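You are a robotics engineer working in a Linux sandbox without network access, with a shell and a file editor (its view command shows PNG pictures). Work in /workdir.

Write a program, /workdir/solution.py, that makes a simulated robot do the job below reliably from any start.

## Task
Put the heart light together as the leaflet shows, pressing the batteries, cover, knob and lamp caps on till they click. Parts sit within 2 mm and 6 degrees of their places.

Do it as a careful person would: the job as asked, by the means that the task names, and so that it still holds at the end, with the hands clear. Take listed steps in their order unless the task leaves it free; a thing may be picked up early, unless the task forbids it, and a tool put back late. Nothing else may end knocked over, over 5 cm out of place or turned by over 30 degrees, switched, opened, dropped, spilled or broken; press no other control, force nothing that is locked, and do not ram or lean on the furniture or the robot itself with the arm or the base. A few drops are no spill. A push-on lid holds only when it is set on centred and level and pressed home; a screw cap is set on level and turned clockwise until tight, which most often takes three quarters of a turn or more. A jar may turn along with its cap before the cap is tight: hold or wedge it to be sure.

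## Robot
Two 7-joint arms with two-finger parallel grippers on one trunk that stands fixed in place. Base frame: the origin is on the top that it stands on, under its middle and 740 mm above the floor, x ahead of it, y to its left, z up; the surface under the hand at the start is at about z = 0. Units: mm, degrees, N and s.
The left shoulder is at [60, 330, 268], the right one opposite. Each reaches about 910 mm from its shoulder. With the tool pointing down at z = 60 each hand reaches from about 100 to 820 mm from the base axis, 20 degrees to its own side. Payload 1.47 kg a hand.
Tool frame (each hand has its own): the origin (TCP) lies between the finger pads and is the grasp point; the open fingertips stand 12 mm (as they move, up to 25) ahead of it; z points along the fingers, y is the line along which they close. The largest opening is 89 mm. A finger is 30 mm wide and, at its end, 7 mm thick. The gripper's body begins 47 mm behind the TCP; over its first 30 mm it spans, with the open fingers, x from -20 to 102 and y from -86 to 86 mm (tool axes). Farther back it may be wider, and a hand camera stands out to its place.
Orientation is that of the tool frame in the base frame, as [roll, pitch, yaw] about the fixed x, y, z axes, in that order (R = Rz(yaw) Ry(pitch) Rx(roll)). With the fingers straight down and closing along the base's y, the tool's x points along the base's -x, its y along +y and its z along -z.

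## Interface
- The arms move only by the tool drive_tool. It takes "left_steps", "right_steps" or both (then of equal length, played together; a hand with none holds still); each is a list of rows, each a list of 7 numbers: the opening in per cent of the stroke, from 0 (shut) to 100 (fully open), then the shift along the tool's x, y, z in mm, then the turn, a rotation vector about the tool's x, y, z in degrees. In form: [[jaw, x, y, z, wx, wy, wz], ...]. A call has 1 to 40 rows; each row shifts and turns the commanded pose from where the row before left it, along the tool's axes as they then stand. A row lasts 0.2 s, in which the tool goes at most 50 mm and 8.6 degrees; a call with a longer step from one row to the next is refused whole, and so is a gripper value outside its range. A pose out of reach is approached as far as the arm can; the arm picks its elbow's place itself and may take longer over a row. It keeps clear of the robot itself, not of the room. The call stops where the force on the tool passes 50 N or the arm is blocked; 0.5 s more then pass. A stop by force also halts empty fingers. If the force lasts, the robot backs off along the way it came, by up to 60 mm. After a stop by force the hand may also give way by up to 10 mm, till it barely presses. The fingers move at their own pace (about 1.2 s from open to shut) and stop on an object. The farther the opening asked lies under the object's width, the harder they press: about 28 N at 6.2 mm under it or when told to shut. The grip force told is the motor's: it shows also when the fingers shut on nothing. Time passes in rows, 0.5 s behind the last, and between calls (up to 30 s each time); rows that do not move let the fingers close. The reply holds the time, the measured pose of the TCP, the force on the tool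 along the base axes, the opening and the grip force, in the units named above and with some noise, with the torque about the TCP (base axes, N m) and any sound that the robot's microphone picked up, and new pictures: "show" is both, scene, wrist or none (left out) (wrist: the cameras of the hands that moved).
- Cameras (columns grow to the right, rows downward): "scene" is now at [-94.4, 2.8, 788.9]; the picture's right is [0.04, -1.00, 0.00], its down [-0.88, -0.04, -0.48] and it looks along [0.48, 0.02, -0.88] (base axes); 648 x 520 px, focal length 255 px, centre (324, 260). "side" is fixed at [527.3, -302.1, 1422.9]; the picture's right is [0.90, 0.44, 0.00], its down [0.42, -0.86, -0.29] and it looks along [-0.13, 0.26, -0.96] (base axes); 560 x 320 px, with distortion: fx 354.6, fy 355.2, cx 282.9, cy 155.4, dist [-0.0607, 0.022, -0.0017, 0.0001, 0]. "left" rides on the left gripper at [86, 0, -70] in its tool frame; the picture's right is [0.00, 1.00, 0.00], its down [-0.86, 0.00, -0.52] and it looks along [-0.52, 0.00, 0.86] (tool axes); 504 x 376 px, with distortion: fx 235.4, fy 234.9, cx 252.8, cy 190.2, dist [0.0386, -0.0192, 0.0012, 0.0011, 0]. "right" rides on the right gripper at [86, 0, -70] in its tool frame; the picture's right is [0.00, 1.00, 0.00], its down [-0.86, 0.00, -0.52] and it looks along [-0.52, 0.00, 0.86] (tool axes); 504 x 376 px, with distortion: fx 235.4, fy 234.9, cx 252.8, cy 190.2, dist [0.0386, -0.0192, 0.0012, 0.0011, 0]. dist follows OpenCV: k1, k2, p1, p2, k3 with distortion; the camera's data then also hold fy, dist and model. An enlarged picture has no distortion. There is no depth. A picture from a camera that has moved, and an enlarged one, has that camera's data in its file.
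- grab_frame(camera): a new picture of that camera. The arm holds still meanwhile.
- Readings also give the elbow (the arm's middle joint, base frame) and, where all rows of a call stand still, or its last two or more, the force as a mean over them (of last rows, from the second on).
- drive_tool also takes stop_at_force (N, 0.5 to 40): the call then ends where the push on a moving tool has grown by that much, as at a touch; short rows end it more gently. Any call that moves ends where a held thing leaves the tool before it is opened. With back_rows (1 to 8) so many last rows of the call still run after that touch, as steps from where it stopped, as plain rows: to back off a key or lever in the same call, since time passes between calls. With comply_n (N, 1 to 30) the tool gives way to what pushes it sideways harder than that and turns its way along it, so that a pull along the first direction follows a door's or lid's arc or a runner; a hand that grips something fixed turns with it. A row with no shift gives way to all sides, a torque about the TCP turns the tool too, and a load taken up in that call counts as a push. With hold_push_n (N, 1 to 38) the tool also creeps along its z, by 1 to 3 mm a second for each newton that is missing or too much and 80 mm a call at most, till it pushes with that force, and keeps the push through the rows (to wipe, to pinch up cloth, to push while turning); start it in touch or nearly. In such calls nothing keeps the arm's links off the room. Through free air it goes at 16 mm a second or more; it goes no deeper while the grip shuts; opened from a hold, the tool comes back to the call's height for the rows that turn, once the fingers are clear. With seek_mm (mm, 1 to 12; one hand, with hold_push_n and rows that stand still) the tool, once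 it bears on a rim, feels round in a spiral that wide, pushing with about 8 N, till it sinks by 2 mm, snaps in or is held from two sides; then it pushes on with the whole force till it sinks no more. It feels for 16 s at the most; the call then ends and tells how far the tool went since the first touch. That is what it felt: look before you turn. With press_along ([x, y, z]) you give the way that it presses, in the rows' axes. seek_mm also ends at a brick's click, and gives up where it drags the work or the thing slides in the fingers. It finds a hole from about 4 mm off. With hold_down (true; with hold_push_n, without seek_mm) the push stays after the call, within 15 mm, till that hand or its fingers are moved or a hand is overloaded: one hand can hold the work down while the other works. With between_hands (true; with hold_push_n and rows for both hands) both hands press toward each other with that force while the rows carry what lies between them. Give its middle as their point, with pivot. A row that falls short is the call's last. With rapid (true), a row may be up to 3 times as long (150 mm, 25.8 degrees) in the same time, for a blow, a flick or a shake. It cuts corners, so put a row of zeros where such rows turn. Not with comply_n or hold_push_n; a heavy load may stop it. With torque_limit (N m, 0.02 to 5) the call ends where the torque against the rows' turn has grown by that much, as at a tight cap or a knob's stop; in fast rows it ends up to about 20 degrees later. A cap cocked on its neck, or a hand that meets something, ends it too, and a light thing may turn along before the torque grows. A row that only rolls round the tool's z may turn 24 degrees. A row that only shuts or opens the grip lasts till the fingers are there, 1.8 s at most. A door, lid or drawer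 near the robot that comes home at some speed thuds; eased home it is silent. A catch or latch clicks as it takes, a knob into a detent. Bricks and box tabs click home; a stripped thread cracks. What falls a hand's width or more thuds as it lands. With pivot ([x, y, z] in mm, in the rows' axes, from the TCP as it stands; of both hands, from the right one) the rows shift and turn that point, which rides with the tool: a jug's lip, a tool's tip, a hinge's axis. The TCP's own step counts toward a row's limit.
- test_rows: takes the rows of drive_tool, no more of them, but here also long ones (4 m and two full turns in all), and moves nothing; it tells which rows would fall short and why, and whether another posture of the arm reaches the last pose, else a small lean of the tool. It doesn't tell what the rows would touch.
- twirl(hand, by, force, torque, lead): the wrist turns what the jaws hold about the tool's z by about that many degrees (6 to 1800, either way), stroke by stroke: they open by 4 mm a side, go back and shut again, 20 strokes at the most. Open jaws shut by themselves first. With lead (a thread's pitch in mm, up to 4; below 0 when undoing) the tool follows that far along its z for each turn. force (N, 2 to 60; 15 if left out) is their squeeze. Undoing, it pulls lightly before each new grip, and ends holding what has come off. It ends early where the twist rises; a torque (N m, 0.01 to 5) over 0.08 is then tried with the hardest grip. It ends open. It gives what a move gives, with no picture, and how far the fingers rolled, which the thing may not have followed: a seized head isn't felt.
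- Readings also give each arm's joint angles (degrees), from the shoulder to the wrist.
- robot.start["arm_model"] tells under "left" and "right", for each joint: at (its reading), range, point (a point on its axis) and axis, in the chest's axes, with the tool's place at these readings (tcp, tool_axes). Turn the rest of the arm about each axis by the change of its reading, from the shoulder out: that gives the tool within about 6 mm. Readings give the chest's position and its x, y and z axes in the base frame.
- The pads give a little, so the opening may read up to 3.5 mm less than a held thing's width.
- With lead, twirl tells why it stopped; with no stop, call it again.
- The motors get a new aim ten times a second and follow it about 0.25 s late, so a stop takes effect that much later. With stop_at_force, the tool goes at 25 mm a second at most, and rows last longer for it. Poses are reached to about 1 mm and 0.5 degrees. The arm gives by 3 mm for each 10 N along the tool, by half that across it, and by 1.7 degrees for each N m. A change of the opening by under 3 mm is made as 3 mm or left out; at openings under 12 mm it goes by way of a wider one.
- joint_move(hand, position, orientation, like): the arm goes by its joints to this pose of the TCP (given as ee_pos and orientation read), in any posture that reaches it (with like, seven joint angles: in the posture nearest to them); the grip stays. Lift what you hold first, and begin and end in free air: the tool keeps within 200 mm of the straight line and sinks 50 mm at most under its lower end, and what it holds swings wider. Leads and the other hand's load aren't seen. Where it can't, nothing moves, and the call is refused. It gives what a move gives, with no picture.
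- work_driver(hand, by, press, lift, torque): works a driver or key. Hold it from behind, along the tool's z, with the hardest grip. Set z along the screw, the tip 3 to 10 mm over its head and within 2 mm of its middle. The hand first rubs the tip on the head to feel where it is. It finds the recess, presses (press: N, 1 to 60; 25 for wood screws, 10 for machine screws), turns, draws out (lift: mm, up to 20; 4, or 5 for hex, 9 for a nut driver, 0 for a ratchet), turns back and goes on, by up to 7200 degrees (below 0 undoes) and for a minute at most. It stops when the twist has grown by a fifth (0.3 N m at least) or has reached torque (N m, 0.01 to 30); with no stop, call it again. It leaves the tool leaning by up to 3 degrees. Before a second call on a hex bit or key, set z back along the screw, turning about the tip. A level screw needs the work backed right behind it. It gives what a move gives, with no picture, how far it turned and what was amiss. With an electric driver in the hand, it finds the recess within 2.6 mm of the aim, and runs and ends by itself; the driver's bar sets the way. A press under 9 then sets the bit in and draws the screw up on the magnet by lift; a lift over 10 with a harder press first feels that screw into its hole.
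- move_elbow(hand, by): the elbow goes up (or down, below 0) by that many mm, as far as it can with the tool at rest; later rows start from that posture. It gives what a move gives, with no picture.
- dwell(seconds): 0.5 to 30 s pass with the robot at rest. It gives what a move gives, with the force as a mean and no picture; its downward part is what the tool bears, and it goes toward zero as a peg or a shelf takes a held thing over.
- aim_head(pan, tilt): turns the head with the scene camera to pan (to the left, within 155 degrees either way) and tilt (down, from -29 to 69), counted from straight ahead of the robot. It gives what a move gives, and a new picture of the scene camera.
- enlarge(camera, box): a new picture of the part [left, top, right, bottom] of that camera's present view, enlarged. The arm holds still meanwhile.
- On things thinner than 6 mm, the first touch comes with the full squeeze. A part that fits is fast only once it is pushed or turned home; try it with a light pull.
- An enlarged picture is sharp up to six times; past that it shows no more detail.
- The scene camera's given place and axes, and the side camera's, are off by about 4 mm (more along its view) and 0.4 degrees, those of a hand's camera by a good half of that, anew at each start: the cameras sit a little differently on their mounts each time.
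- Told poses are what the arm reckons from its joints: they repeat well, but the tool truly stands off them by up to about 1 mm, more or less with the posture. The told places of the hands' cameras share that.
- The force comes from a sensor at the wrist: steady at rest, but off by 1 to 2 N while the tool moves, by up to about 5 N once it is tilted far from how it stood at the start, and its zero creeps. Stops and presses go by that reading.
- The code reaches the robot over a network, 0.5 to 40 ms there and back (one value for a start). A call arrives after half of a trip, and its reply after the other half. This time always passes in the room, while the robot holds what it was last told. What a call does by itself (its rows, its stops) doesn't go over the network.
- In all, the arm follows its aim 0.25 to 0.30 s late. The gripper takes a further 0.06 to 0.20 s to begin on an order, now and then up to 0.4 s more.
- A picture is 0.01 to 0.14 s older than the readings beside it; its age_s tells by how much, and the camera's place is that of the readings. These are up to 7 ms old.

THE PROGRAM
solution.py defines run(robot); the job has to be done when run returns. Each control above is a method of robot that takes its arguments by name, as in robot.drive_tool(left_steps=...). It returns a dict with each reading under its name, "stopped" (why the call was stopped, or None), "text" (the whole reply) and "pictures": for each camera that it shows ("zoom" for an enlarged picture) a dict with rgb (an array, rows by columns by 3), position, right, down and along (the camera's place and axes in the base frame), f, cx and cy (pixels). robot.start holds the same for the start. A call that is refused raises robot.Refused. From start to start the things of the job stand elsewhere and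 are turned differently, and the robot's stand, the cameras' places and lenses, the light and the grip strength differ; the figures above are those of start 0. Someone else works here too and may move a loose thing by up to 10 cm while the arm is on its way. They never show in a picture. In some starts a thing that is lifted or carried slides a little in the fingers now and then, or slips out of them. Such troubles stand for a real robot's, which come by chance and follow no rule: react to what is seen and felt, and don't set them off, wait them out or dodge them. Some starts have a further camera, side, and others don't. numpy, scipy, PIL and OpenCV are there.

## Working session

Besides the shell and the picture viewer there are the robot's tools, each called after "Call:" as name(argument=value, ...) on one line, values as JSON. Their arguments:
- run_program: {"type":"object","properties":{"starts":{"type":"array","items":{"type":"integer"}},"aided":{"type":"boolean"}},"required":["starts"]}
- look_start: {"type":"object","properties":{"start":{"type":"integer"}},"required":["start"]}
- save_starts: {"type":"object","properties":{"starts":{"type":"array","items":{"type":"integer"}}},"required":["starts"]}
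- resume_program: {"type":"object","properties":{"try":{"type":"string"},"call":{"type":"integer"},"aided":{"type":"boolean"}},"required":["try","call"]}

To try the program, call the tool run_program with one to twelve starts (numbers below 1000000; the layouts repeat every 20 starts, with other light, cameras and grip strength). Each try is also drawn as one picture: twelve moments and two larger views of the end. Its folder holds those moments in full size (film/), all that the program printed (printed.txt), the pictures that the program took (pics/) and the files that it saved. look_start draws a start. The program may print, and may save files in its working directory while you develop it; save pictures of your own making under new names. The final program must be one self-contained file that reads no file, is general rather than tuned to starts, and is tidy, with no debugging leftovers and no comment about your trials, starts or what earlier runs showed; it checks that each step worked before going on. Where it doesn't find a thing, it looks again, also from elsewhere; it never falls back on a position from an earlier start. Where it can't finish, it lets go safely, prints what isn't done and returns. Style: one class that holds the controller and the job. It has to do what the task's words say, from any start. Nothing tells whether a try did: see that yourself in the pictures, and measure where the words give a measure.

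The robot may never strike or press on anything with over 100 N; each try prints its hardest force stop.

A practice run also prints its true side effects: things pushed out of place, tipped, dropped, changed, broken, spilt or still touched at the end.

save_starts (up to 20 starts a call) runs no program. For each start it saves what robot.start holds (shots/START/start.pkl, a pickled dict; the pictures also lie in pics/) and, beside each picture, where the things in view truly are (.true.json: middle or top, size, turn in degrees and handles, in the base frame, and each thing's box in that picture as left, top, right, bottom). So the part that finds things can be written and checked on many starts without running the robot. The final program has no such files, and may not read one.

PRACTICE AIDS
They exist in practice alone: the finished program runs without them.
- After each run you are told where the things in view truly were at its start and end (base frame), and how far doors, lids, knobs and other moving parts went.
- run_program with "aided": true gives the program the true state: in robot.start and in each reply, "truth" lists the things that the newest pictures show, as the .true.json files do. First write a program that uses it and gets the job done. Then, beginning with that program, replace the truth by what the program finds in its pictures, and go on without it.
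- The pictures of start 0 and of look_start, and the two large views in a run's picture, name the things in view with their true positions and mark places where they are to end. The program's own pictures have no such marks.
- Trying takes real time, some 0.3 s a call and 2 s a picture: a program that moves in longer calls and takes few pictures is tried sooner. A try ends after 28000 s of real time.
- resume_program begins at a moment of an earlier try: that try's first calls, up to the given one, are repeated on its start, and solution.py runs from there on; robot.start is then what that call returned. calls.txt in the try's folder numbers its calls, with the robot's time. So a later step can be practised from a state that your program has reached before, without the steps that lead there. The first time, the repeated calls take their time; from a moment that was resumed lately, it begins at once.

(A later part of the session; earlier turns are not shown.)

```bash
cd /workdir && ls -la . dev runs
```

```text
.:
total 68
drwxr-xr-x  8 agent agent  4096 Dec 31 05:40 .
drwxr-xr-x 22 root  root   4096 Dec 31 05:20 ..
drwxr-xr-x  2 agent agent  4096 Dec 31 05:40 dev
-rw-r--r--  1 agent agent 21624 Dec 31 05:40 main.py
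drwxr-xr-x  2 agent agent  4096 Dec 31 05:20 pics
drwxr-xr-x  8 agent agent  4096 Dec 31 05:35 runs
drwxr-xr-x 22 agent agent  4096 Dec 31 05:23 shots
-rw-r--r--  1 agent agent  6435 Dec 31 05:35 solution.py
drwxr-xr-x  3 agent agent  4096 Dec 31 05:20 start0
drwxr-xr-x  2 agent agent  4096 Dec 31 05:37 v

dev:
total 88
drwxr-xr-x 2 agent agent 4096 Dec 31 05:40 .
drwxr-xr-x 8 agent agent 4096 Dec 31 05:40 ..
-rw-r--r-- 1 agent agent 5209 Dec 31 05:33 base.py
-rw-r--r-- 1 agent agent 7455 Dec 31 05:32 core.py
-rw-r--r-- 1 agent agent  914 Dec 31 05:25 e1.py
-rw-r--r-- 1 agent agent  818 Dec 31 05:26 e2.py
-rw-r--r-- 1 agent agent 1408 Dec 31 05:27 e3.py
-rw-r--r-- 1 agent agent 1970 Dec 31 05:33 e4.py
-rw-r--r-- 1 agent agent 1226 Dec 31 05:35 e5.py
-rw-r--r-- 1 agent agent 1336 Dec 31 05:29 g1.py
-rw-r--r-- 1 agent agent  639 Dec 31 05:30 g2.py
-rw-r--r-- 1 agent agent 3283 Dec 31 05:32 g3.py
-rw-r--r-- 1 agent agent 4254 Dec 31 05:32 g4.py
-rw-r--r-- 1 agent agent 2997 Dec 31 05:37 g5.py
-rwxr-xr-x 1 agent agent  107 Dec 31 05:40 mk.sh
-rw-r--r-- 1 agent agent 1012 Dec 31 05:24 mont.py
-rw-r--r-- 1 agent agent  457 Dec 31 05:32 mount0.pkl
-rw-r--r-- 1 agent agent 1036 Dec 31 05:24 t1.py
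-rw-r--r-- 1 agent agent 3408 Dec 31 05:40 wrap.py

runs:
total 32
drwxr-xr-x 8 agent agent 4096 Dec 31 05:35 .
drwxr-xr-x 8 agent agent 4096 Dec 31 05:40 ..
drwxr-xr-x 4 agent agent 4096 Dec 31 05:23 002_start0
drwxr-xr-x 4 agent agent 4096 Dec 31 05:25 003_start0
drwxr-xr-x 4 agent agent 4096 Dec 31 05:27 004_start0
drwxr-xr-x 4 agent agent 4096 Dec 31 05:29 005_start0
drwxr-xr-x 4 agent agent 4096 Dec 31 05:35 006_start0
drwxr-xr-x 4 agent agent 4096 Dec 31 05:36 007_start0
```

```bash
cd /workdir && cat main.py
```

```text
"""Puts the heart light together as its leaflet shows.

Parts are found by colour, measured by fitting their outlines to enlarged hand camera pictures,
measured again in the fingers right above their seats, set in by touch and pressed till they click.
Lengths are in mm, angles in degrees, forces in N; a pose is a 4 x 4 matrix.
"""
from types import SimpleNamespace as Record

import cv2
import numpy as np
from numpy.linalg import inv, norm
from scipy.ndimage import distance_transform_edt, gaussian_filter1d
from scipy.optimize import least_squares
from scipy.spatial.transform import Rotation


# ---------------------------------------------------------------- geometry

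def turn(vector):
    return Rotation.from_rotvec(vector, degrees=True).as_matrix()


def turn_of(matrix):
    return Rotation.from_matrix(matrix[:3, :3]).as_rotvec(degrees=True)


def frame(place=(0, 0, 0), axes=np.eye(3)):
    pose = np.eye(4)
    pose[:3, :3], pose[:3, 3] = axes, place
    return pose


def spin(angle):
    return frame(axes=turn([0, 0, angle]))


def raised(pose, by):
    return frame((0, 0, by)) @ pose


def backed(tool, by):
    return tool @ frame((0, 0, -by))


def carry(pose, points):
    return np.asarray(points, float) @ pose[:3, :3].T + pose[:3, 3]


def unit(vectors):
    return vectors / np.maximum(norm(vectors, axis=-1, keepdims=True), 1e-9)


def wrap(angle):
    return (angle + 180) % 360 - 180


def bearing(vector):
    return np.degrees(np.arctan2(vector[1], vector[0]))


def angle_between(a, b):
    return np.degrees(np.arctan2(norm(np.cross(a, b)), np.dot(a, b)))


def apart(a, b):
    """Distance and angle between two poses."""
    return norm(a[:3, 3] - b[:3, 3]), norm(turn_of(inv(a) @ b))


def between(a, b, share):
    return frame(a[:3, 3] + share * (b[:3, 3] - a[:3, 3]), a[:3, :3] @ turn(share * turn_of(inv(a) @ b)))


def axes_from(z, near_x):
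    """Axes with that z, and x as near to near_x as can be."""
    y = unit(np.cross(z, np.asarray(near_x) + (1e-4, 2e-4, 3e-4)))
    return np.c_[np.cross(y, z), y, z]


def pointing_down(heading, pitch=0.0):
    """Tool axes with the camera's side toward heading; a positive pitch lowers the camera."""
    return turn([0, 0, heading]) @ turn([0, pitch, 0]) @ np.diag([1.0, -1.0, -1.0])


def lathe(profile, at=(0, 0), sides=24):
    """Corners of a round body from its (radius, height) pairs."""
    a = np.arange(sides) * 2 * np.pi / sides
    return np.vstack([np.c_[at[0] + r * np.cos(a), at[1] + r * np.sin(a), np.full(sides, z)] for r, z in profile])


def lattice(xs, ys, zs):
    return np.array([[x, y, z] for x in xs for y in ys for z in zs], float)


def rounded_block(xs, ys, zs, radius):
    corners = lattice(xs, ys, zs)
    outward = np.sign(corners - corners.mean(0))
    return np.vstack([corners + radius * outward * (way - 1) for way in unit(lattice((0, 1), (0, 1), (0, 1))[1:])])


def heart_line(offset):
    """The line that runs by offset outside the row of lamps, anticlockwise from the tip."""
    tip = np.radians(np.linspace(-90, -42, 3))
    start = offset * np.c_[np.cos(tip), np.sin(tip)] if offset > 0 else np.array([[0, offset / 0.669]])
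    end = np.degrees(np.arccos(-39.8 / (43.7 + offset))) if offset > 0 else 155
    arc = np.radians(np.linspace(-42, end, 20))
    lobe = (39.8, 31.6) + (43.6 + offset) * np.c_[np.cos(arc), np.sin(arc)]
    half = np.vstack([start + (0, -77.7), lobe] + ([(-0.4 * offset, 49.6 + 0.95 * offset)] if offset < 0 else []))
    whole = np.vstack([half, half[:0:-1] * (-1, 1)])
    return np.c_[whole, np.zeros(len(whole))]


# ---------------------------------------------------------------- the kit
# The board's x points to the knob's side and its y to the heart's lobes; z = 0 is its underside.

def feature(colour, shapes, solid=True):
    """Something with an outline to look for: convex bodies, or flat loops with the material on their left."""
    return Record(colour=colour, shapes=shapes, solid=solid)


def small_part(form, colour, bodies, **sizes):
    return Record(form=form, colour=colour, bodies=bodies, outline=feature(colour, bodies), **sizes)


def card_heart(colour, width):
    outer, inner = heart_line(width / 2), heart_line(-width / 2)
    holes = [lathe([(4.9, 0)], lamp, 8)[::-1] for lamp in LAMPS]
    return Record(form='heart', colour=colour, bodies=[outer, inner], width=width, depth=4.5, least_depth=3.0,
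                  entry=20, caught=8, outline=feature(colour, [outer, inner[::-1]] + holes, solid=False))


def lamp_cap(colour):
    body = lathe([(10.4, -10), (10.4, 1), (9.3, 5.3), (6.4, 8.6), (2.5, 10)])
    return small_part('round', colour, [body], width=21, hold=-2, depth=4.0, least_depth=2.0, entry=10, caught=5, top=10)


UP = np.array([0.0, 0.0, 1.0])
MAT_TOP, BOARD_TOP = 6.0, 22.0
HALF_OF_LAMPS = [(35.8, -37.94, 'white'), (71.6, 1.8, 'yellow'), (78.54, 51.55, 'white'), (39.77, 75.41, 'yellow')]
LAMPS = {(0, -77.7): 'red', (0, 49.57): 'red', **{(s * x, y): c for x, y, c in HALF_OF_LAMPS for s in (1, -1)}}
SLAB = rounded_block((-115, 115), (-105, 105), (0, BOARD_TOP), 4.5)
HOLDER = [rounded_block((-26, 26), (-17.3, 28.7), (22, 25), 0.6),
          rounded_block((-26, -23), (-17.3, 28.7), (24, 35), 0.7),
          rounded_block((23, 26), (-17.3, 28.7), (24, 35), 0.7)]
SHAFT = [lathe([(8.05, 24)], sides=6)[:, [1, 0, 2]] + (88, -77.8, 0), lathe([(3, 24), (3, 32), (1.8, 34)], (88, -77.8))]
COVER = [np.vstack([lattice((-29.3, 29.3), (-24.5, 24.5), (-10, 9)), lattice((-27.5, 27.5), (-26.3, 26.3), (-10, 9))]),
         lathe([(8, 9), (8, 18.5), (6.5, 20)])]
BATTERY = lathe([(4.75, -21.55), (5.2, -21.05), (5.2, 21.05), (4.75, 21.55)])[:, [2, 0, 1]]  # its nub is at +x

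# width: between the pads; hold: the height on the part's axis where it is held; depth, least_depth: how far
# the fingertips reach past that place; entry: how far above its seat it first meets the board's fittings;
# caught: how far above its seat it can no longer fall off; top: the height at which it is pressed.
KINDS = {
    'battery': small_part('battery', 'orange', [BATTERY], width=10.5, hold=0, depth=3.0, least_depth=1.8,
                          entry=10, caught=5, top=5.25),
    'red heart': card_heart('red', 34),
    'silver heart': card_heart('white', 24),
    'cover': small_part('cover', 'pink', COVER, width=16, hold=15, depth=4.0, least_depth=1.0,
                        entry=13, caught=6, top=20),
    'knob': small_part('round', 'black', [lathe([(10.85, -8), (10.85, 4), (9.35, 8)])], width=22, hold=0,
                       depth=4.5, least_depth=2.0, entry=10, caught=6, top=8),
    **{colour + ' cap': lamp_cap(colour) for colour in ('red', 'white', 'yellow')},
}

# The leaflet's steps in their order: each part with its seat on the board.
STEPS = [('battery', (-0.4, 18.7, 30.25)), ('battery', (-0.4, -7.3, 30.25)),
         ('red heart', (0, 0, 27)), ('silver heart', (0, 0, 32)), ('cover', (0, 5.7, 32)), ('knob', (88, -77.8, 32))]
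STEPS += [(colour + ' cap', (*lamp, 42)) for colour in ('red', 'white', 'yellow') for lamp in LAMPS if LAMPS[lamp] == colour]


# ---------------------------------------------------------------- the robot's shape

SIDES = {'left': 1, 'right': -1}
SHOULDERS = {hand: np.array([60.0, 330.0 * side, 268.0]) for hand, side in SIDES.items()}
COLUMNS = np.array([(60, 330), (60, -330), (0, 0)], float)  # the arms' bases and the head's mast
FULL_OPENING = 88.8
TRAVEL_HEIGHT = 100.0


def fingertip(opening):
    """How far the fingertips stand ahead of the TCP."""
    return np.sqrt(55 ** 2 - ((opening - 18) / 2) ** 2) - 30


def finger_bodies(opening):
    """Convex bodies that hold all that the hand camera sees of the fingers."""
    tip, pad = fingertip(opening), opening / 2
    one = [lattice((-15.5, 15.5), (pad + 0.2, pad + 7.5), (tip - 42, tip + 2)),
           lattice((-10, 10), (pad + 5, pad + 14.5), (tip - 42, tip - 5)),
           np.vstack([lattice((-20, 20), (pad - 1, pad + 19), (tip - 37,)),
                      lattice((-20, 20), (min(pad - 1, 12), pad + 55), (tip - 66,))])]
    return one + [body * (1, -1, 1) for body in one]


def hand_points(*openings):
    """Points on the hand's skin as it passes through these openings."""
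    half = [lattice((-30, 0, 30), (0, 25, 52), (-47,)), lattice((-38, 0, 38), (0, 52), (-110, -170)),
            lattice((-62,), (0, 20), (-80, -120)), lathe([(48, -240)], sides=8)]
    half += [lattice((x,), (0, 16), (z,)) for x, z in ((75, -75), (86, -68), (98, -61), (105, -73), (112, -85))]
    for opening in openings:
        tip, pad = fingertip(opening), opening / 2
        half += [lattice(np.linspace(-15, 15, 9), pad + np.array([0.5, 3.7, 7]), (tip,)),
                 lattice((-15, 15), (pad, pad + 7), tip - np.array([5, 10, 20, 35])),
                 lattice((-9, -3, 3, 9), (pad + 10, pad + 13.5), (tip - 6,))]
        half += [lattice((-14, 0, 14), (pad + out,), (tip - back,)) for out, back in ((18, 38), (30, 52), (44, 66))]
    points = np.vstack(half)
    return np.vstack([points, points * (1, -1, 1)])


def wrist_angle(hand, tool):
    """The camera's heading, counted from the way the arm points; the wrist's stop lies at 180."""
    level = turn(unit(np.cross(tool[:3, 2], -UP)) * angle_between(tool[:3, 2], -UP)) @ tool[:3, 0]
    return wrap(bearing(level) - bearing(backed(tool, 200)[:3, 3] - SHOULDERS[hand]))


def within_reach(hand, tool):
    """A quick estimate that sorts out hopeless poses before the robot is asked."""
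    flange = backed(tool, 247)[:3, 3] - SHOULDERS[hand]
    wrist = flange - 76 * unit(flange - tool[:3, 2] * (flange @ tool[:3, 2]))
    return 160 < norm(wrist) < 635 and abs(wrist_angle(hand, tool)) < 160


# ---------------------------------------------------------------- pictures

def pixels(view, points):
    local = (np.asarray(points, float) - view.pose[:3, 3]) @ view.pose[:3, :3]
    return view.centre + view.f * local[..., :2] / np.maximum(local[..., 2:], 1.0)


def distance_ahead(view, points):
    return (np.asarray(points, float) - view.pose[:3, 3]) @ view.pose[:3, 2]


def sight(view, spots):
    flat = (np.asarray(spots, float) - view.centre) / view.f
    return np.concatenate([flat, np.ones_like(flat[..., :1])], -1) @ view.pose[:3, :3].T


def seen_at_height(view, points, height):
    """Where the lines of sight through these points cross that height."""
    eye = view.pose[:3, 3]
    rays = np.asarray(points, float) - eye
    return eye + rays * (height - eye[2]) / np.minimum(rays[..., 2:], -0.1 * norm(rays, axis=-1, keepdims=True))


def colours_at(view, spots):
    return cv2.remap(view.rgb, np.float32(spots), None, cv2.INTER_LINEAR, borderMode=cv2.BORDER_REPLICATE)


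def hull_order(spots):
    return cv2.convexHull(np.float32(spots), clockwise=True, returnPoints=False).ravel()


def covered(spots, corners, margin):
    """Which spots lie within margin of the corners' convex hull."""
    if np.any(spots.min(0) > corners.max(0) + margin) or np.any(spots.max(0) < corners.min(0) - margin):
        return np.zeros(len(spots), bool)
    hull = corners[hull_order(corners)]
    outward = unit(np.roll(hull, -1, 0) - hull)[:, ::-1] * (-1, 1)
    return (spots @ outward.T - (hull * outward).sum(1)).max(1) < margin


def disc(radius):
    return np.uint8(np.hypot(*np.mgrid[-radius:radius + 1, -radius:radius + 1]) <= radius + 0.45)


def opened(mask, radius):
    return cv2.morphologyEx(np.uint8(mask), cv2.MORPH_OPEN, disc(radius)) > 0


def closed(mask, radius):
    return cv2.morphologyEx(np.uint8(mask), cv2.MORPH_CLOSE, disc(radius)) > 0


def blobs(mask, least):
    """The (row, column) cells of each patch of at least that many cells."""
    count, labels, stats, _ = cv2.connectedComponentsWithStats(np.uint8(mask))
    return [np.argwhere(labels == k) for k in range(1, count) if stats[k, cv2.CC_STAT_AREA] >= least]


def colour_masks(rgb):
    hue, saturation, value = cv2.split(cv2.cvtColor(rgb, cv2.COLOR_RGB2HSV))
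    red, green, blue = cv2.split(rgb)
    cool = (np.maximum(green, blue) - red) / (value + 5)
    bluish = (cool > 0.25) & (hue > 190) & (hue < 260)
    return {'red': ((hue > 345) | (hue < 11)) & (saturation > 0.35),
            'orange': (hue >= 11) & (hue < 35) & (saturation > 0.48),
            'yellow': (hue >= 35) & (hue < 68) & (saturation > 0.36),
            'pink': (hue > 295) & (hue <= 345) & (saturation > 0.17),
            'grey': (saturation < 0.3) & ~((hue > 110) & (hue < 190) & (saturation > 0.16)),
            'table': (cool > 0.16) & (hue > 110) & (hue <= 190),
            'mat': bluish & (hue < 222.5) & (cool > 0.3),
            'navy': bluish & (hue >= 222.5)}


def tint(colour, rgb):
    """A measure that is higher on a thing of that colour than on whatever lies round it."""
    red, green, blue = rgb[..., 0], rgb[..., 1], rgb[..., 2]
    if colour in ('red', 'pink'):
        return red - green
    if colour in ('yellow', 'orange'):
        return 0.7 * (red - blue)
    if colour == 'white':
        return 1.5 * red - 0.8 * np.maximum(green, blue) - 2 * np.maximum(red - green - 10, 0)
    if colour == 'black':
        return 1.5 * red - 2 * np.maximum(green, blue)
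    return 1.2 * red + 0.5 * blue - 1.8 * green


def sample_loop(loop, spots, spacing):
    """Evenly spaced points of a closed line, and its outward normals in the picture."""
    sides = np.roll(spots, -1, 0) - spots
    lengths = norm(sides, axis=1) + 1e-9
    ends = np.cumsum(lengths)
    count = int(np.clip(ends[-1] / spacing, 12, 400))
    at = (np.arange(count) + 0.5) * ends[-1] / count
    side = np.searchsorted(ends, at)
    share = 1 - (ends[side] - at) / lengths[side]
    points = loop[side] + share[:, None] * (np.roll(loop, -1, 0) - loop)[side]
    return points, (sides[side] / lengths[side, None])[:, ::-1] * (-1, 1)


def contour(view, pose, outline):
    """The points of a thing that make its visible outline in this view, and the outline's normals."""
    spacing = max(4.0, view.f / max(distance_ahead(view, pose[:3, 3]), 60))
    drawn = [pixels(view, carry(pose, shape)) for shape in outline.shapes]
    points, normals = [], []
    for shape, spots in zip(outline.shapes, drawn):
        order = hull_order(spots) if outline.solid else slice(None)
        found, outward = sample_loop(shape[order], spots[order], spacing)
        keep = np.ones(len(found), bool)
        if outline.solid:
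            at = pixels(view, carry(pose, found))
            for other in drawn:
                if other is not spots:
                    keep &= ~covered(at, other, 0.5)
        points.append(found[keep])
        normals.append(outward[keep])
    points, normals = np.vstack(points), np.vstack(normals)
    placed = carry(pose, points)
    spots, ahead = pixels(view, placed), distance_ahead(view, placed)
    keep = np.all((spots > 4) & (spots < np.array(view.rgb.shape[1::-1]) - 5), 1) & (ahead > 20)
    for body in view.screens:
        if keep.any():
            keep &= ~(covered(spots, pixels(view, body), 2.0) & (ahead > distance_ahead(view, body).min()))
    return points[keep], normals[keep]


def match_edges(view, pose, outline, reach):
    """Finds the picture's edges within reach of the outline; each gives a plane that its point must lie in."""
    points, normals = contour(view, pose, outline)
    if not len(points):
        return None
    placed = carry(pose, points)
    spots, scale = pixels(view, placed), view.f / distance_ahead(view, placed)
    span = np.maximum(reach * scale, 2.0)[:, None]
    step = np.maximum(span[:, 0] / 14, 0.5)
    offsets = step[:, None] * np.arange(-18, 19)
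    along = normals[:, ::-1] * (1, -1)
    grid = spots[:, None] + offsets[..., None] * normals[:, None]
    profile = np.mean([colours_at(view, grid + aside * along[:, None]) for aside in (-1.3, 0, 1.3)], 0)
    fall = -gaussian_filter1d(tint(outline.colour, profile), 1.4, axis=1, order=1)
    if reach <= 1:
        change = norm(gaussian_filter1d(profile, 1.4, axis=1, order=1), axis=2)
        fall = np.minimum(fall + 0.5 * change, 4 * fall)
    peak = (fall >= np.roll(fall, 1, 1)) & (fall > np.roll(fall, -1, 1)) & (abs(offsets) <= span)
    score = np.where(peak, fall * (1 - 0.5 * (offsets / span) ** 2), 0)
    rows, best = np.arange(len(points)), np.clip(score.argmax(1), 1, 35)
    before, top, after = (fall[rows, best + k] for k in (-1, 0, 1))
    fraction = np.clip(0.5 * (after - before) / np.maximum(2 * top - before - after, 1e-6), -1, 1)
    edge = spots + (offsets[rows, best] + step * fraction)[:, None] * normals
    planes = unit(np.cross(sight(view, edge), sight(view, edge + along)))
    return dict(points=points, planes=planes, levels=planes @ view.pose[:3, 3],
                trust=np.clip((score[rows, best] - 0.7) / 2, 0, 1), noise=np.hypot(0.13, 0.35 / scale))


def misses(edges, pose):
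    return (carry(pose, edges.points) * edges.planes).sum(1) - edges.levels


def fit(views, outlines, guess, slack, reaches=(4, 2, 1, 0.6), axes=np.eye(3)):
    """Moves a thing from guess till its outlines lie on the pictures' edges.

    slack is how far it may be expected to shift along, and turn about, the given axes.
    The result's score is the share of the outline that found its edge.
    """
    pose, edges = guess, None
    pull = np.kron(np.eye(2), axes.T) / np.asarray(slack, float)[:, None]
    for reach in reaches:
        found = [match_edges(view, pose, outline, reach) for view in views for outline in outlines]
        found = [match for match in found if match]
        if not found:
            return Record(pose=guess, score=0.0, edges=None)
        edges = Record(**{key: np.concatenate([match[key] for match in found]) for key in found[0]})
        for leniency in (0.6, 0.4, 0.25, 0.15):
            miss = misses(edges, pose)
            spread = np.maximum(leniency * reach, 1.5 * edges.noise)
            weight = edges.trust / np.sqrt(1 + (miss / spread) ** 4) / (2 * spread)
            slopes = np.c_[edges.planes, np.radians(np.cross(edges.points @ pose[:3, :3].T, edges.planes))]
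            away = np.r_[pose[:3, 3] - guess[:3, 3], turn_of(pose[:3, :3] @ guess[:3, :3].T)]
            move = np.linalg.lstsq(np.vstack([slopes * weight[:, None], pull]),
                                   -np.r_[miss * weight, pull @ away], rcond=None)[0]
            pose = frame(pose[:3, 3] + move[:3], turn(move[3:]) @ pose[:3, :3])
    score = np.mean(edges.trust / (1 + (misses(edges, pose) / (2 * edges.noise)) ** 4))
    return Record(pose=pose, score=float(score) * min(1, len(edges.trust) / 20), edges=edges)


def best_of(fits, enough=2.0):
    best = Record(pose=None, score=0.0, edges=None)
    for result in fits:
        if result.score > best.score:
            best = result
        if best.score >= enough:
            break
    return best


# ---------------------------------------------------------------- the table as a map of 1 mm cells

MAP_CORNER, MAP_SHAPE = np.array([-100, -850]), (850, 1700)


def map_cells(points):
    cells = np.clip(np.rint(np.asarray(points)[..., :2] - MAP_CORNER), 0, np.array(MAP_SHAPE) - 1).astype(int)
    return cells[..., 0], cells[..., 1]


def draw(image, corner, loops, value, convex=True):
    """Fills the outlines of these points, seen from above, into a map that begins at corner."""
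    loops = [np.int32(np.rint(16 * (loop[:, :2] - corner)))[:, ::-1].copy() for loop in loops]
    for group in ([[cv2.convexHull(loop)] for loop in loops] if convex else [loops]):
        cv2.fillPoly(image, group, float(value), shift=4)
    return image


def top_view(view, height):
    """The picture redrawn on the map's cells, as if all that it shows lay at that height."""
    rows, columns = view.rgb.shape[:2]
    rim = view.pose[:3, 3] + sight(view, lattice((0, columns), (0, rows), (0,))[:, :2])
    xs, ys = map_cells(seen_at_height(view, rim, height))
    window = np.s_[xs.min():xs.max() + 1, ys.min():ys.max() + 1]
    places = np.moveaxis(np.mgrid[window], 0, -1) + MAP_CORNER
    points = np.dstack([places, np.full(places.shape[:2], height)])
    spots = np.float32(np.clip(pixels(view, points), -9, 2000))
    clear = np.zeros((rows, columns), np.uint8)
    clear[3:-3, 3:-3] = 1
    draw(clear, (0, 0), [pixels(view, body)[:, ::-1] for body in view.screens], 0)
    seen = cv2.remap(cv2.erode(clear, disc(2)), spots, None, cv2.INTER_NEAREST) > 0
    seen &= unit(view.pose[:3, 3] - points)[..., 2] > 0.5
    rgb = cv2.GaussianBlur(colours_at(view, spots), (0, 0), 0.7)
    masks = {name: mask & seen for name, mask in colour_masks(rgb).items()}
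    return Record(view=view, height=height, window=window, corner=places[0, 0], seen=seen, rgb=rgb, masks=masks)


def search_shape(top, colour, loops, step, count):
    """The poses at which a flat shape best covers that colour in a top view."""
    small = cv2.resize(np.pad(np.float32(top.masks[colour]) - 0.5 * top.seen, 180).astype(np.float32),
                       None, fx=1 / 3, fy=1 / 3, interpolation=cv2.INTER_AREA)
    found = []
    for angle in range(0, 360, step):
        shape = draw(np.zeros((115, 115), np.float32), (-57, -57), [carry(spin(angle), loop) / 3 for loop in loops],
                     1, convex=False)
        _, score, _, at = cv2.minMaxLoc(cv2.matchTemplate(small, 2 * shape - cv2.dilate(shape, disc(4)), cv2.TM_CCORR))
        place = top.corner + 3 * (np.array(at[::-1]) + 57) + 1 - 180
        found.append((score, frame((*place, top.height)) @ spin(angle)))
    peaks = [entry for k, entry in enumerate(found) if entry[0] >= max(found[k - 1][0], found[(k + 1) % len(found)][0])]
    return [pose for _, pose in sorted(peaks, key=lambda entry: -entry[0])[:count]]
```

```bash
cd /workdir && cat dev/wrap.py dev/mk.sh dev/base.py dev/mont.py
```

```text
# ======== DEV WRAPPER ========
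import pickle as _pk, time as _time, traceback as _tb
np.set_printoptions(precision=2,suppress=True,linewidth=200)
_out=None
def log(*a):
    print(*a,file=_out,flush=True)
def _p(P):
    return 'None' if P is None else '%s h%.1f t%.1f'%(np.round(P[:3,3],2),bearing(P[:3,0]),angle_between(P[:3,2],UP))
def _f(x):
    if isinstance(x,np.ndarray): return _p(x) if x.shape==(4,4) else (str(np.round(x,1)) if x.size<7 else 'arr')
    if isinstance(x,Record): return '<'+' '.join('%s=%s'%(k,_f(v)) for k,v in vars(x).items() if k in('name','pose','score','hand','tool','direct','n','cost','held','grip'))+'>'
    if isinstance(x,(list,tuple)): return '['+', '.join(_f(v) for v in x[:3])+(' ..%d'%len(x) if len(x)>3 else '')+']'
    if isinstance(x,float): return '%.2f'%x
    return str(x)[:60]
class _Proxy:
    def __init__(s,r):
        s.r=r;s.start=r.start;s.Refused=r.Refused;s.calls=[];s.truth=r.start.get('truth');s.n=0
    def __getattr__(s,name):
        def call(**k):
            s.n+=1
            try: r=getattr(s.r,name)(**k)
            except s.r.Refused as e:
                s.calls.append((name,k,str(e)));log('      #%d'%s.n,name,'REFUSED',e);raise
            rec=dict(r);rec['pictures']={c:dict(p,rgb=cv2.imencode('.png',p['rgb'])[1]) for c,p in r.get('pictures',{}).items()}
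            s.calls.append((name,k,rec))
            if r.get('truth'): s.truth=r['truth']
            h=k.get('hand') or ('left' if 'left_steps' in k else 'right')
            if 't' in r:
                ex=[l[:230] for l in r['text'].split('\n') if not l.startswith(('t:','left_','right_','chest','head','left joints','right joints'))]
                ex=[l.replace("the force on the tool changed by as much as was asked; the commanded pose now lies on the row's line, as far along as the tool got",'TOUCH') for l in ex]
                log('      #%d'%s.n,r['t'],name[:5],h[0],{a:b for a,b in k.items() if a in('stop_at_force','hold_push_n','seek_mm','comply_n')} or '',r[h+'_ee_pos'],r[h+'_orientation'],'F',r[h+'_ft_force'],'w',r[h+'_gripper_width'],r[h+'_grasp_force'],'q',[int(q) for q in r[h+'_joint angles']],ex or '')
            elif name=='test_rows' and 'every row' not in r['text']: log('      #%d'%s.n,'test',r['text'][:200])
            return r
        return call
_depth=[0]
def _trace(cls,names):
    for n in names:
        if not hasattr(cls,n): continue
        def mk(n,fn):
            def w(self,*a,**k):
                r=fn(self,*a,**k)
                if n=='look': r.n=self.robot.n
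                else: log(' *',n,' '.join(_f(x) for x in a),'->',_f(r))
                if n in('survey',):
                    for p in self.loose: log('     loose',_f(p))
                return r
            return w
        setattr(cls,n,mk(n,getattr(cls,n)))
_trace(HeartLight,'look survey calibrate find_board measure_board measure_part measure_held pick choose_grasp set_aside lower insert press mount is_seated nub_seen holds_fast'.split())
def _job(robot): HeartLight(robot).assemble()
def run(robot):
    global _out
    if type(robot).__name__!='Replay': _out=open('out.txt','w')
    p=_Proxy(robot);t0=_time.time();c0=_time.process_time()
    try: _job(p)
    except Exception: log(_tb.format_exc());raise
    finally:
        log('real',_time.time()-t0,'cpu',_time.process_time()-c0)
        if _out: _pk.dump((robot.start,p.calls),open('calls.pkl','wb'))
#!/bin/sh
cd /workdir; cat main.py dev/wrap.py "$@" > solution.py; python3 -m py_compile solution.py; date
import pickle, time
import numpy as np, cv2
from scipy.spatial.transform import Rotation as Rot
np.set_printoptions(precision=2,suppress=True,linewidth=200)
def Rz(a): return Rot.from_euler('z',a,degrees=True).as_matrix()
def Ry(a): return Rot.from_euler('y',a,degrees=True).as_matrix()
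def Rx(a): return Rot.from_euler('x',a,degrees=True).as_matrix()
DOWN=np.diag([-1.,1,-1])
def down(yaw=0,pitch=0): return Rz(yaw)@DOWN@Ry(pitch)
def project(pic,P):
    P=np.atleast_2d(np.asarray(P,float))-np.asarray(pic['position'])
    z=P@np.asarray(pic['along']);x=P@np.asarray(pic['right'])/z;y=P@np.asarray(pic['down'])/z
    if pic.get('dist') is not None:
        k1,k2,p1,p2,k3=pic['dist'];r=x*x+y*y;g=1+k1*r+k2*r*r+k3*r**3
        x,y=x*g+2*p1*x*y+p2*(r+2*x*x),y*g+p1*(r+2*y*y)+2*p2*x*y
    return np.c_[pic['cx']+pic['f']*x,pic['cy']+pic.get('fy',pic['f'])*y]
class B:
    def __init__(s,robot):
        s.robot=robot;s.st=robot.start;s.jaw={'left':100,'right':100};s.log=[]
        s.cam={}
        for h in s.jaw:
            pic=robot.start['pictures'].get(h) or robot.grab_frame(camera=h)['pictures'][h]
            p,R=s.pose(h)
            s.cam[h]=dict(pic,rgb=None,position=R.T@(pic['position']-p),right=R.T@pic['right'],down=R.T@pic['down'],along=R.T@pic['along'])
    def pose(s,h): return np.array(s.st[h+'_ee_pos']),Rot.from_euler('xyz',s.st[h+'_orientation'],degrees=True).as_matrix()
    def say(s,h,tag=''):
        r=s.st
        extra=[l for l in r['text'].split('\n') if not l.startswith(('t:','left_','right_','chest','head','left joints','right joints'))]
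        print(tag,r['t'],r[h+'_ee_pos'],r[h+'_orientation'],'F',r[h+'_ft_force'],r[h+'_wrist_torque'],'w',r[h+'_gripper_width'],r[h+'_grasp_force'],[x[:170] for x in extra] or '')
    def drive(s,h,rows,**k):
        s.st=s.robot.drive_tool(**{h+'_steps':[[float(v) for v in r] for r in rows]},**k);return s.st
    def rows(s,h,p,R,step=30,turn=8,start=None):
        p0,R0=start or s.pose(h);p=np.asarray(p,float)
        w=Rot.from_matrix(R0.T@R).as_rotvec(degrees=True)
        n=int(max(1,np.ceil(np.linalg.norm(p-p0)/step),np.ceil(np.linalg.norm(w)/turn)))
        return [[s.jaw[h],*((R0@Rot.from_rotvec(w*i/n,degrees=True).as_matrix()).T@(p-p0)/n),*(w/n)] for i in range(n)]
    def go(s,h,p,R=None,jaw=None,step=30,**k):
        if jaw is not None: s.jaw[h]=jaw
        if R is None: R=s.pose(h)[1]
        rows=s.rows(h,p,R,step)
        for i in range(0,len(rows),40):
            s.drive(h,rows[i:i+40],**k)
            if s.st['stopped']: break
        return s.st
    def grip(s,h,jaw):
        s.jaw[h]=jaw;return s.drive(h,[[jaw,0,0,0,0,0,0]]*2)
    def view(s,h):
        p,R=s.pose(h);c=s.cam[h]
        return dict(c,position=p+R@c['position'],right=R@c['right'],down=R@c['down'],along=R@c['along'])
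    def zoom(s,h,P,size,tag=''):
        v=s.view(h) if h in s.jaw else s.robot.start['pictures'][h]
        W,H=(504,376) if h in s.jaw else (648,520)
        u=project(v,P)[0];d=(np.asarray(P)-v['position'])@v['along']
        hh=min(H/2,size/2/d*v['f']);ww=hh*W/H
        u=np.clip(u,[ww,hh],[W-ww,H-hh])
        box=[int(round(a)) for a in (u[0]-ww,u[1]-hh,u[0]+ww,u[1]+hh)]
        r=s.robot.enlarge(camera=h,box=box)
        s.log.append(dict(tag=tag,cam=h,box=box,pic=r['pictures']['zoom'],st={k:v for k,v in s.st.items() if k!='pictures'},truth=r.get('truth')))
        return r['pictures']['zoom']
    def frame(s,h,tag=''):
        r=s.robot.grab_frame(camera=h)
        s.log.append(dict(tag=tag,cam=h,pic=r['pictures'][h],st={k:v for k,v in s.st.items() if k!='pictures'},truth=r.get('truth')))
        return r['pictures'][h]
    def save(s): pickle.dump(s.log,open('log.pkl','wb'))
    def fk(s,h,q):
        m=s.robot.start['arm_model'][h];T=np.eye(4);ax=[];pt=[]
        for a,p,d in zip(m['axis'],m['point'],np.array(q)-m['at']):
            a=np.array(a);p=np.array(p);ax.append(T[:3,:3]@a);pt.append(T[:3,:3]@p+T[:3,3])
            G=np.eye(4);G[:3,:3]=Rot.from_rotvec(a*d,degrees=True).as_matrix();G[:3,3]=p-G[:3,:3]@p;T=T@G
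        p=T[:3,:3]@m['tcp']+T[:3,3];ax=np.array(ax)
        return p+s.robot.start['chest position'],T[:3,:3]@np.array(m['tool_axes']).T,np.r_[np.radians(np.cross(ax,p-np.array(pt))).T,ax.T]
    def ik(s,h,p,R):
        sg=1 if h=='left' else -1
        az=np.degrees(np.arctan2(p[1]-330*sg,p[0]-60));rel=(np.degrees(np.arctan2(R[1,0],R[0,0]))-az+180)%360-180
        q=np.array([-sg*az,10,0,120,0,50,sg*rel],float);W=np.array([1,1,.1,1,1,1,1]);S=np.array([1,1,1,5,5,5.])
        for i in range(60):
            p0,R0,J=s.fk(h,q);e=np.r_[p-p0,Rot.from_matrix(R@R0.T).as_rotvec(degrees=True)]*S;J=J*W*S[:,None]
            d=W*(J.T@np.linalg.solve(J@J.T+.05*np.eye(6),e));q+=d*min(1,15/max(abs(d).max(),1e-9))
        return q
    def jm(s,h,p,R):
        q=s.ik(h,np.array(p,float),R)
        try:
            s.st=s.robot.joint_move(hand=h,position=[float(v) for v in p],orientation=Rot.from_matrix(R).as_euler('xyz',degrees=True).tolist(),like=q.tolist());s.say(h,'jm %s'%p);print('   ',q,s.st[h+'_joint angles'])
        except s.robot.Refused as e: print('refused',p,q,e)
_out=open('out.txt','w')
import builtins
def print(*a): builtins.print(*a,file=_out,flush=True)
import sys,cv2,numpy as np
def mont(ims,cols,w=None):
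    if w: ims=[cv2.resize(i,(w,int(i.shape[0]*w/i.shape[1])),interpolation=cv2.INTER_AREA if w<i.shape[1] else cv2.INTER_CUBIC) for i in ims]
    H=max(i.shape[0] for i in ims);W=max(i.shape[1] for i in ims)
    rows=(len(ims)+cols-1)//cols
    o=np.zeros((rows*H,cols*W,3),np.uint8)
    for k,i in enumerate(ims):
        if i.ndim==2: i=cv2.cvtColor(i,cv2.COLOR_GRAY2BGR)
        o[k//cols*H:k//cols*H+i.shape[0],k%cols*W:k%cols*W+i.shape[1]]=i
    return o
if __name__=='__main__':
    out,cols,w=sys.argv[1],int(sys.argv[2]),int(sys.argv[3])
    ims=[]
    for f in sys.argv[4:]:
        i=cv2.imread(f)
        if w: i=cv2.resize(i,(w,int(i.shape[0]*w/i.shape[1])),interpolation=cv2.INTER_AREA if w<i.shape[1] else cv2.INTER_CUBIC)
        p=f.split('/');t=(p[-3][-9:]+'/' if len(p)>2 else '')+p[-1][:-4]
        cv2.putText(i,t,(2,11),0,.4,(0,0,0),3);cv2.putText(i,t,(2,11),0,.4,(0,255,255),1)
        ims.append(i)
    cv2.imwrite(out,mont(ims,cols))
```

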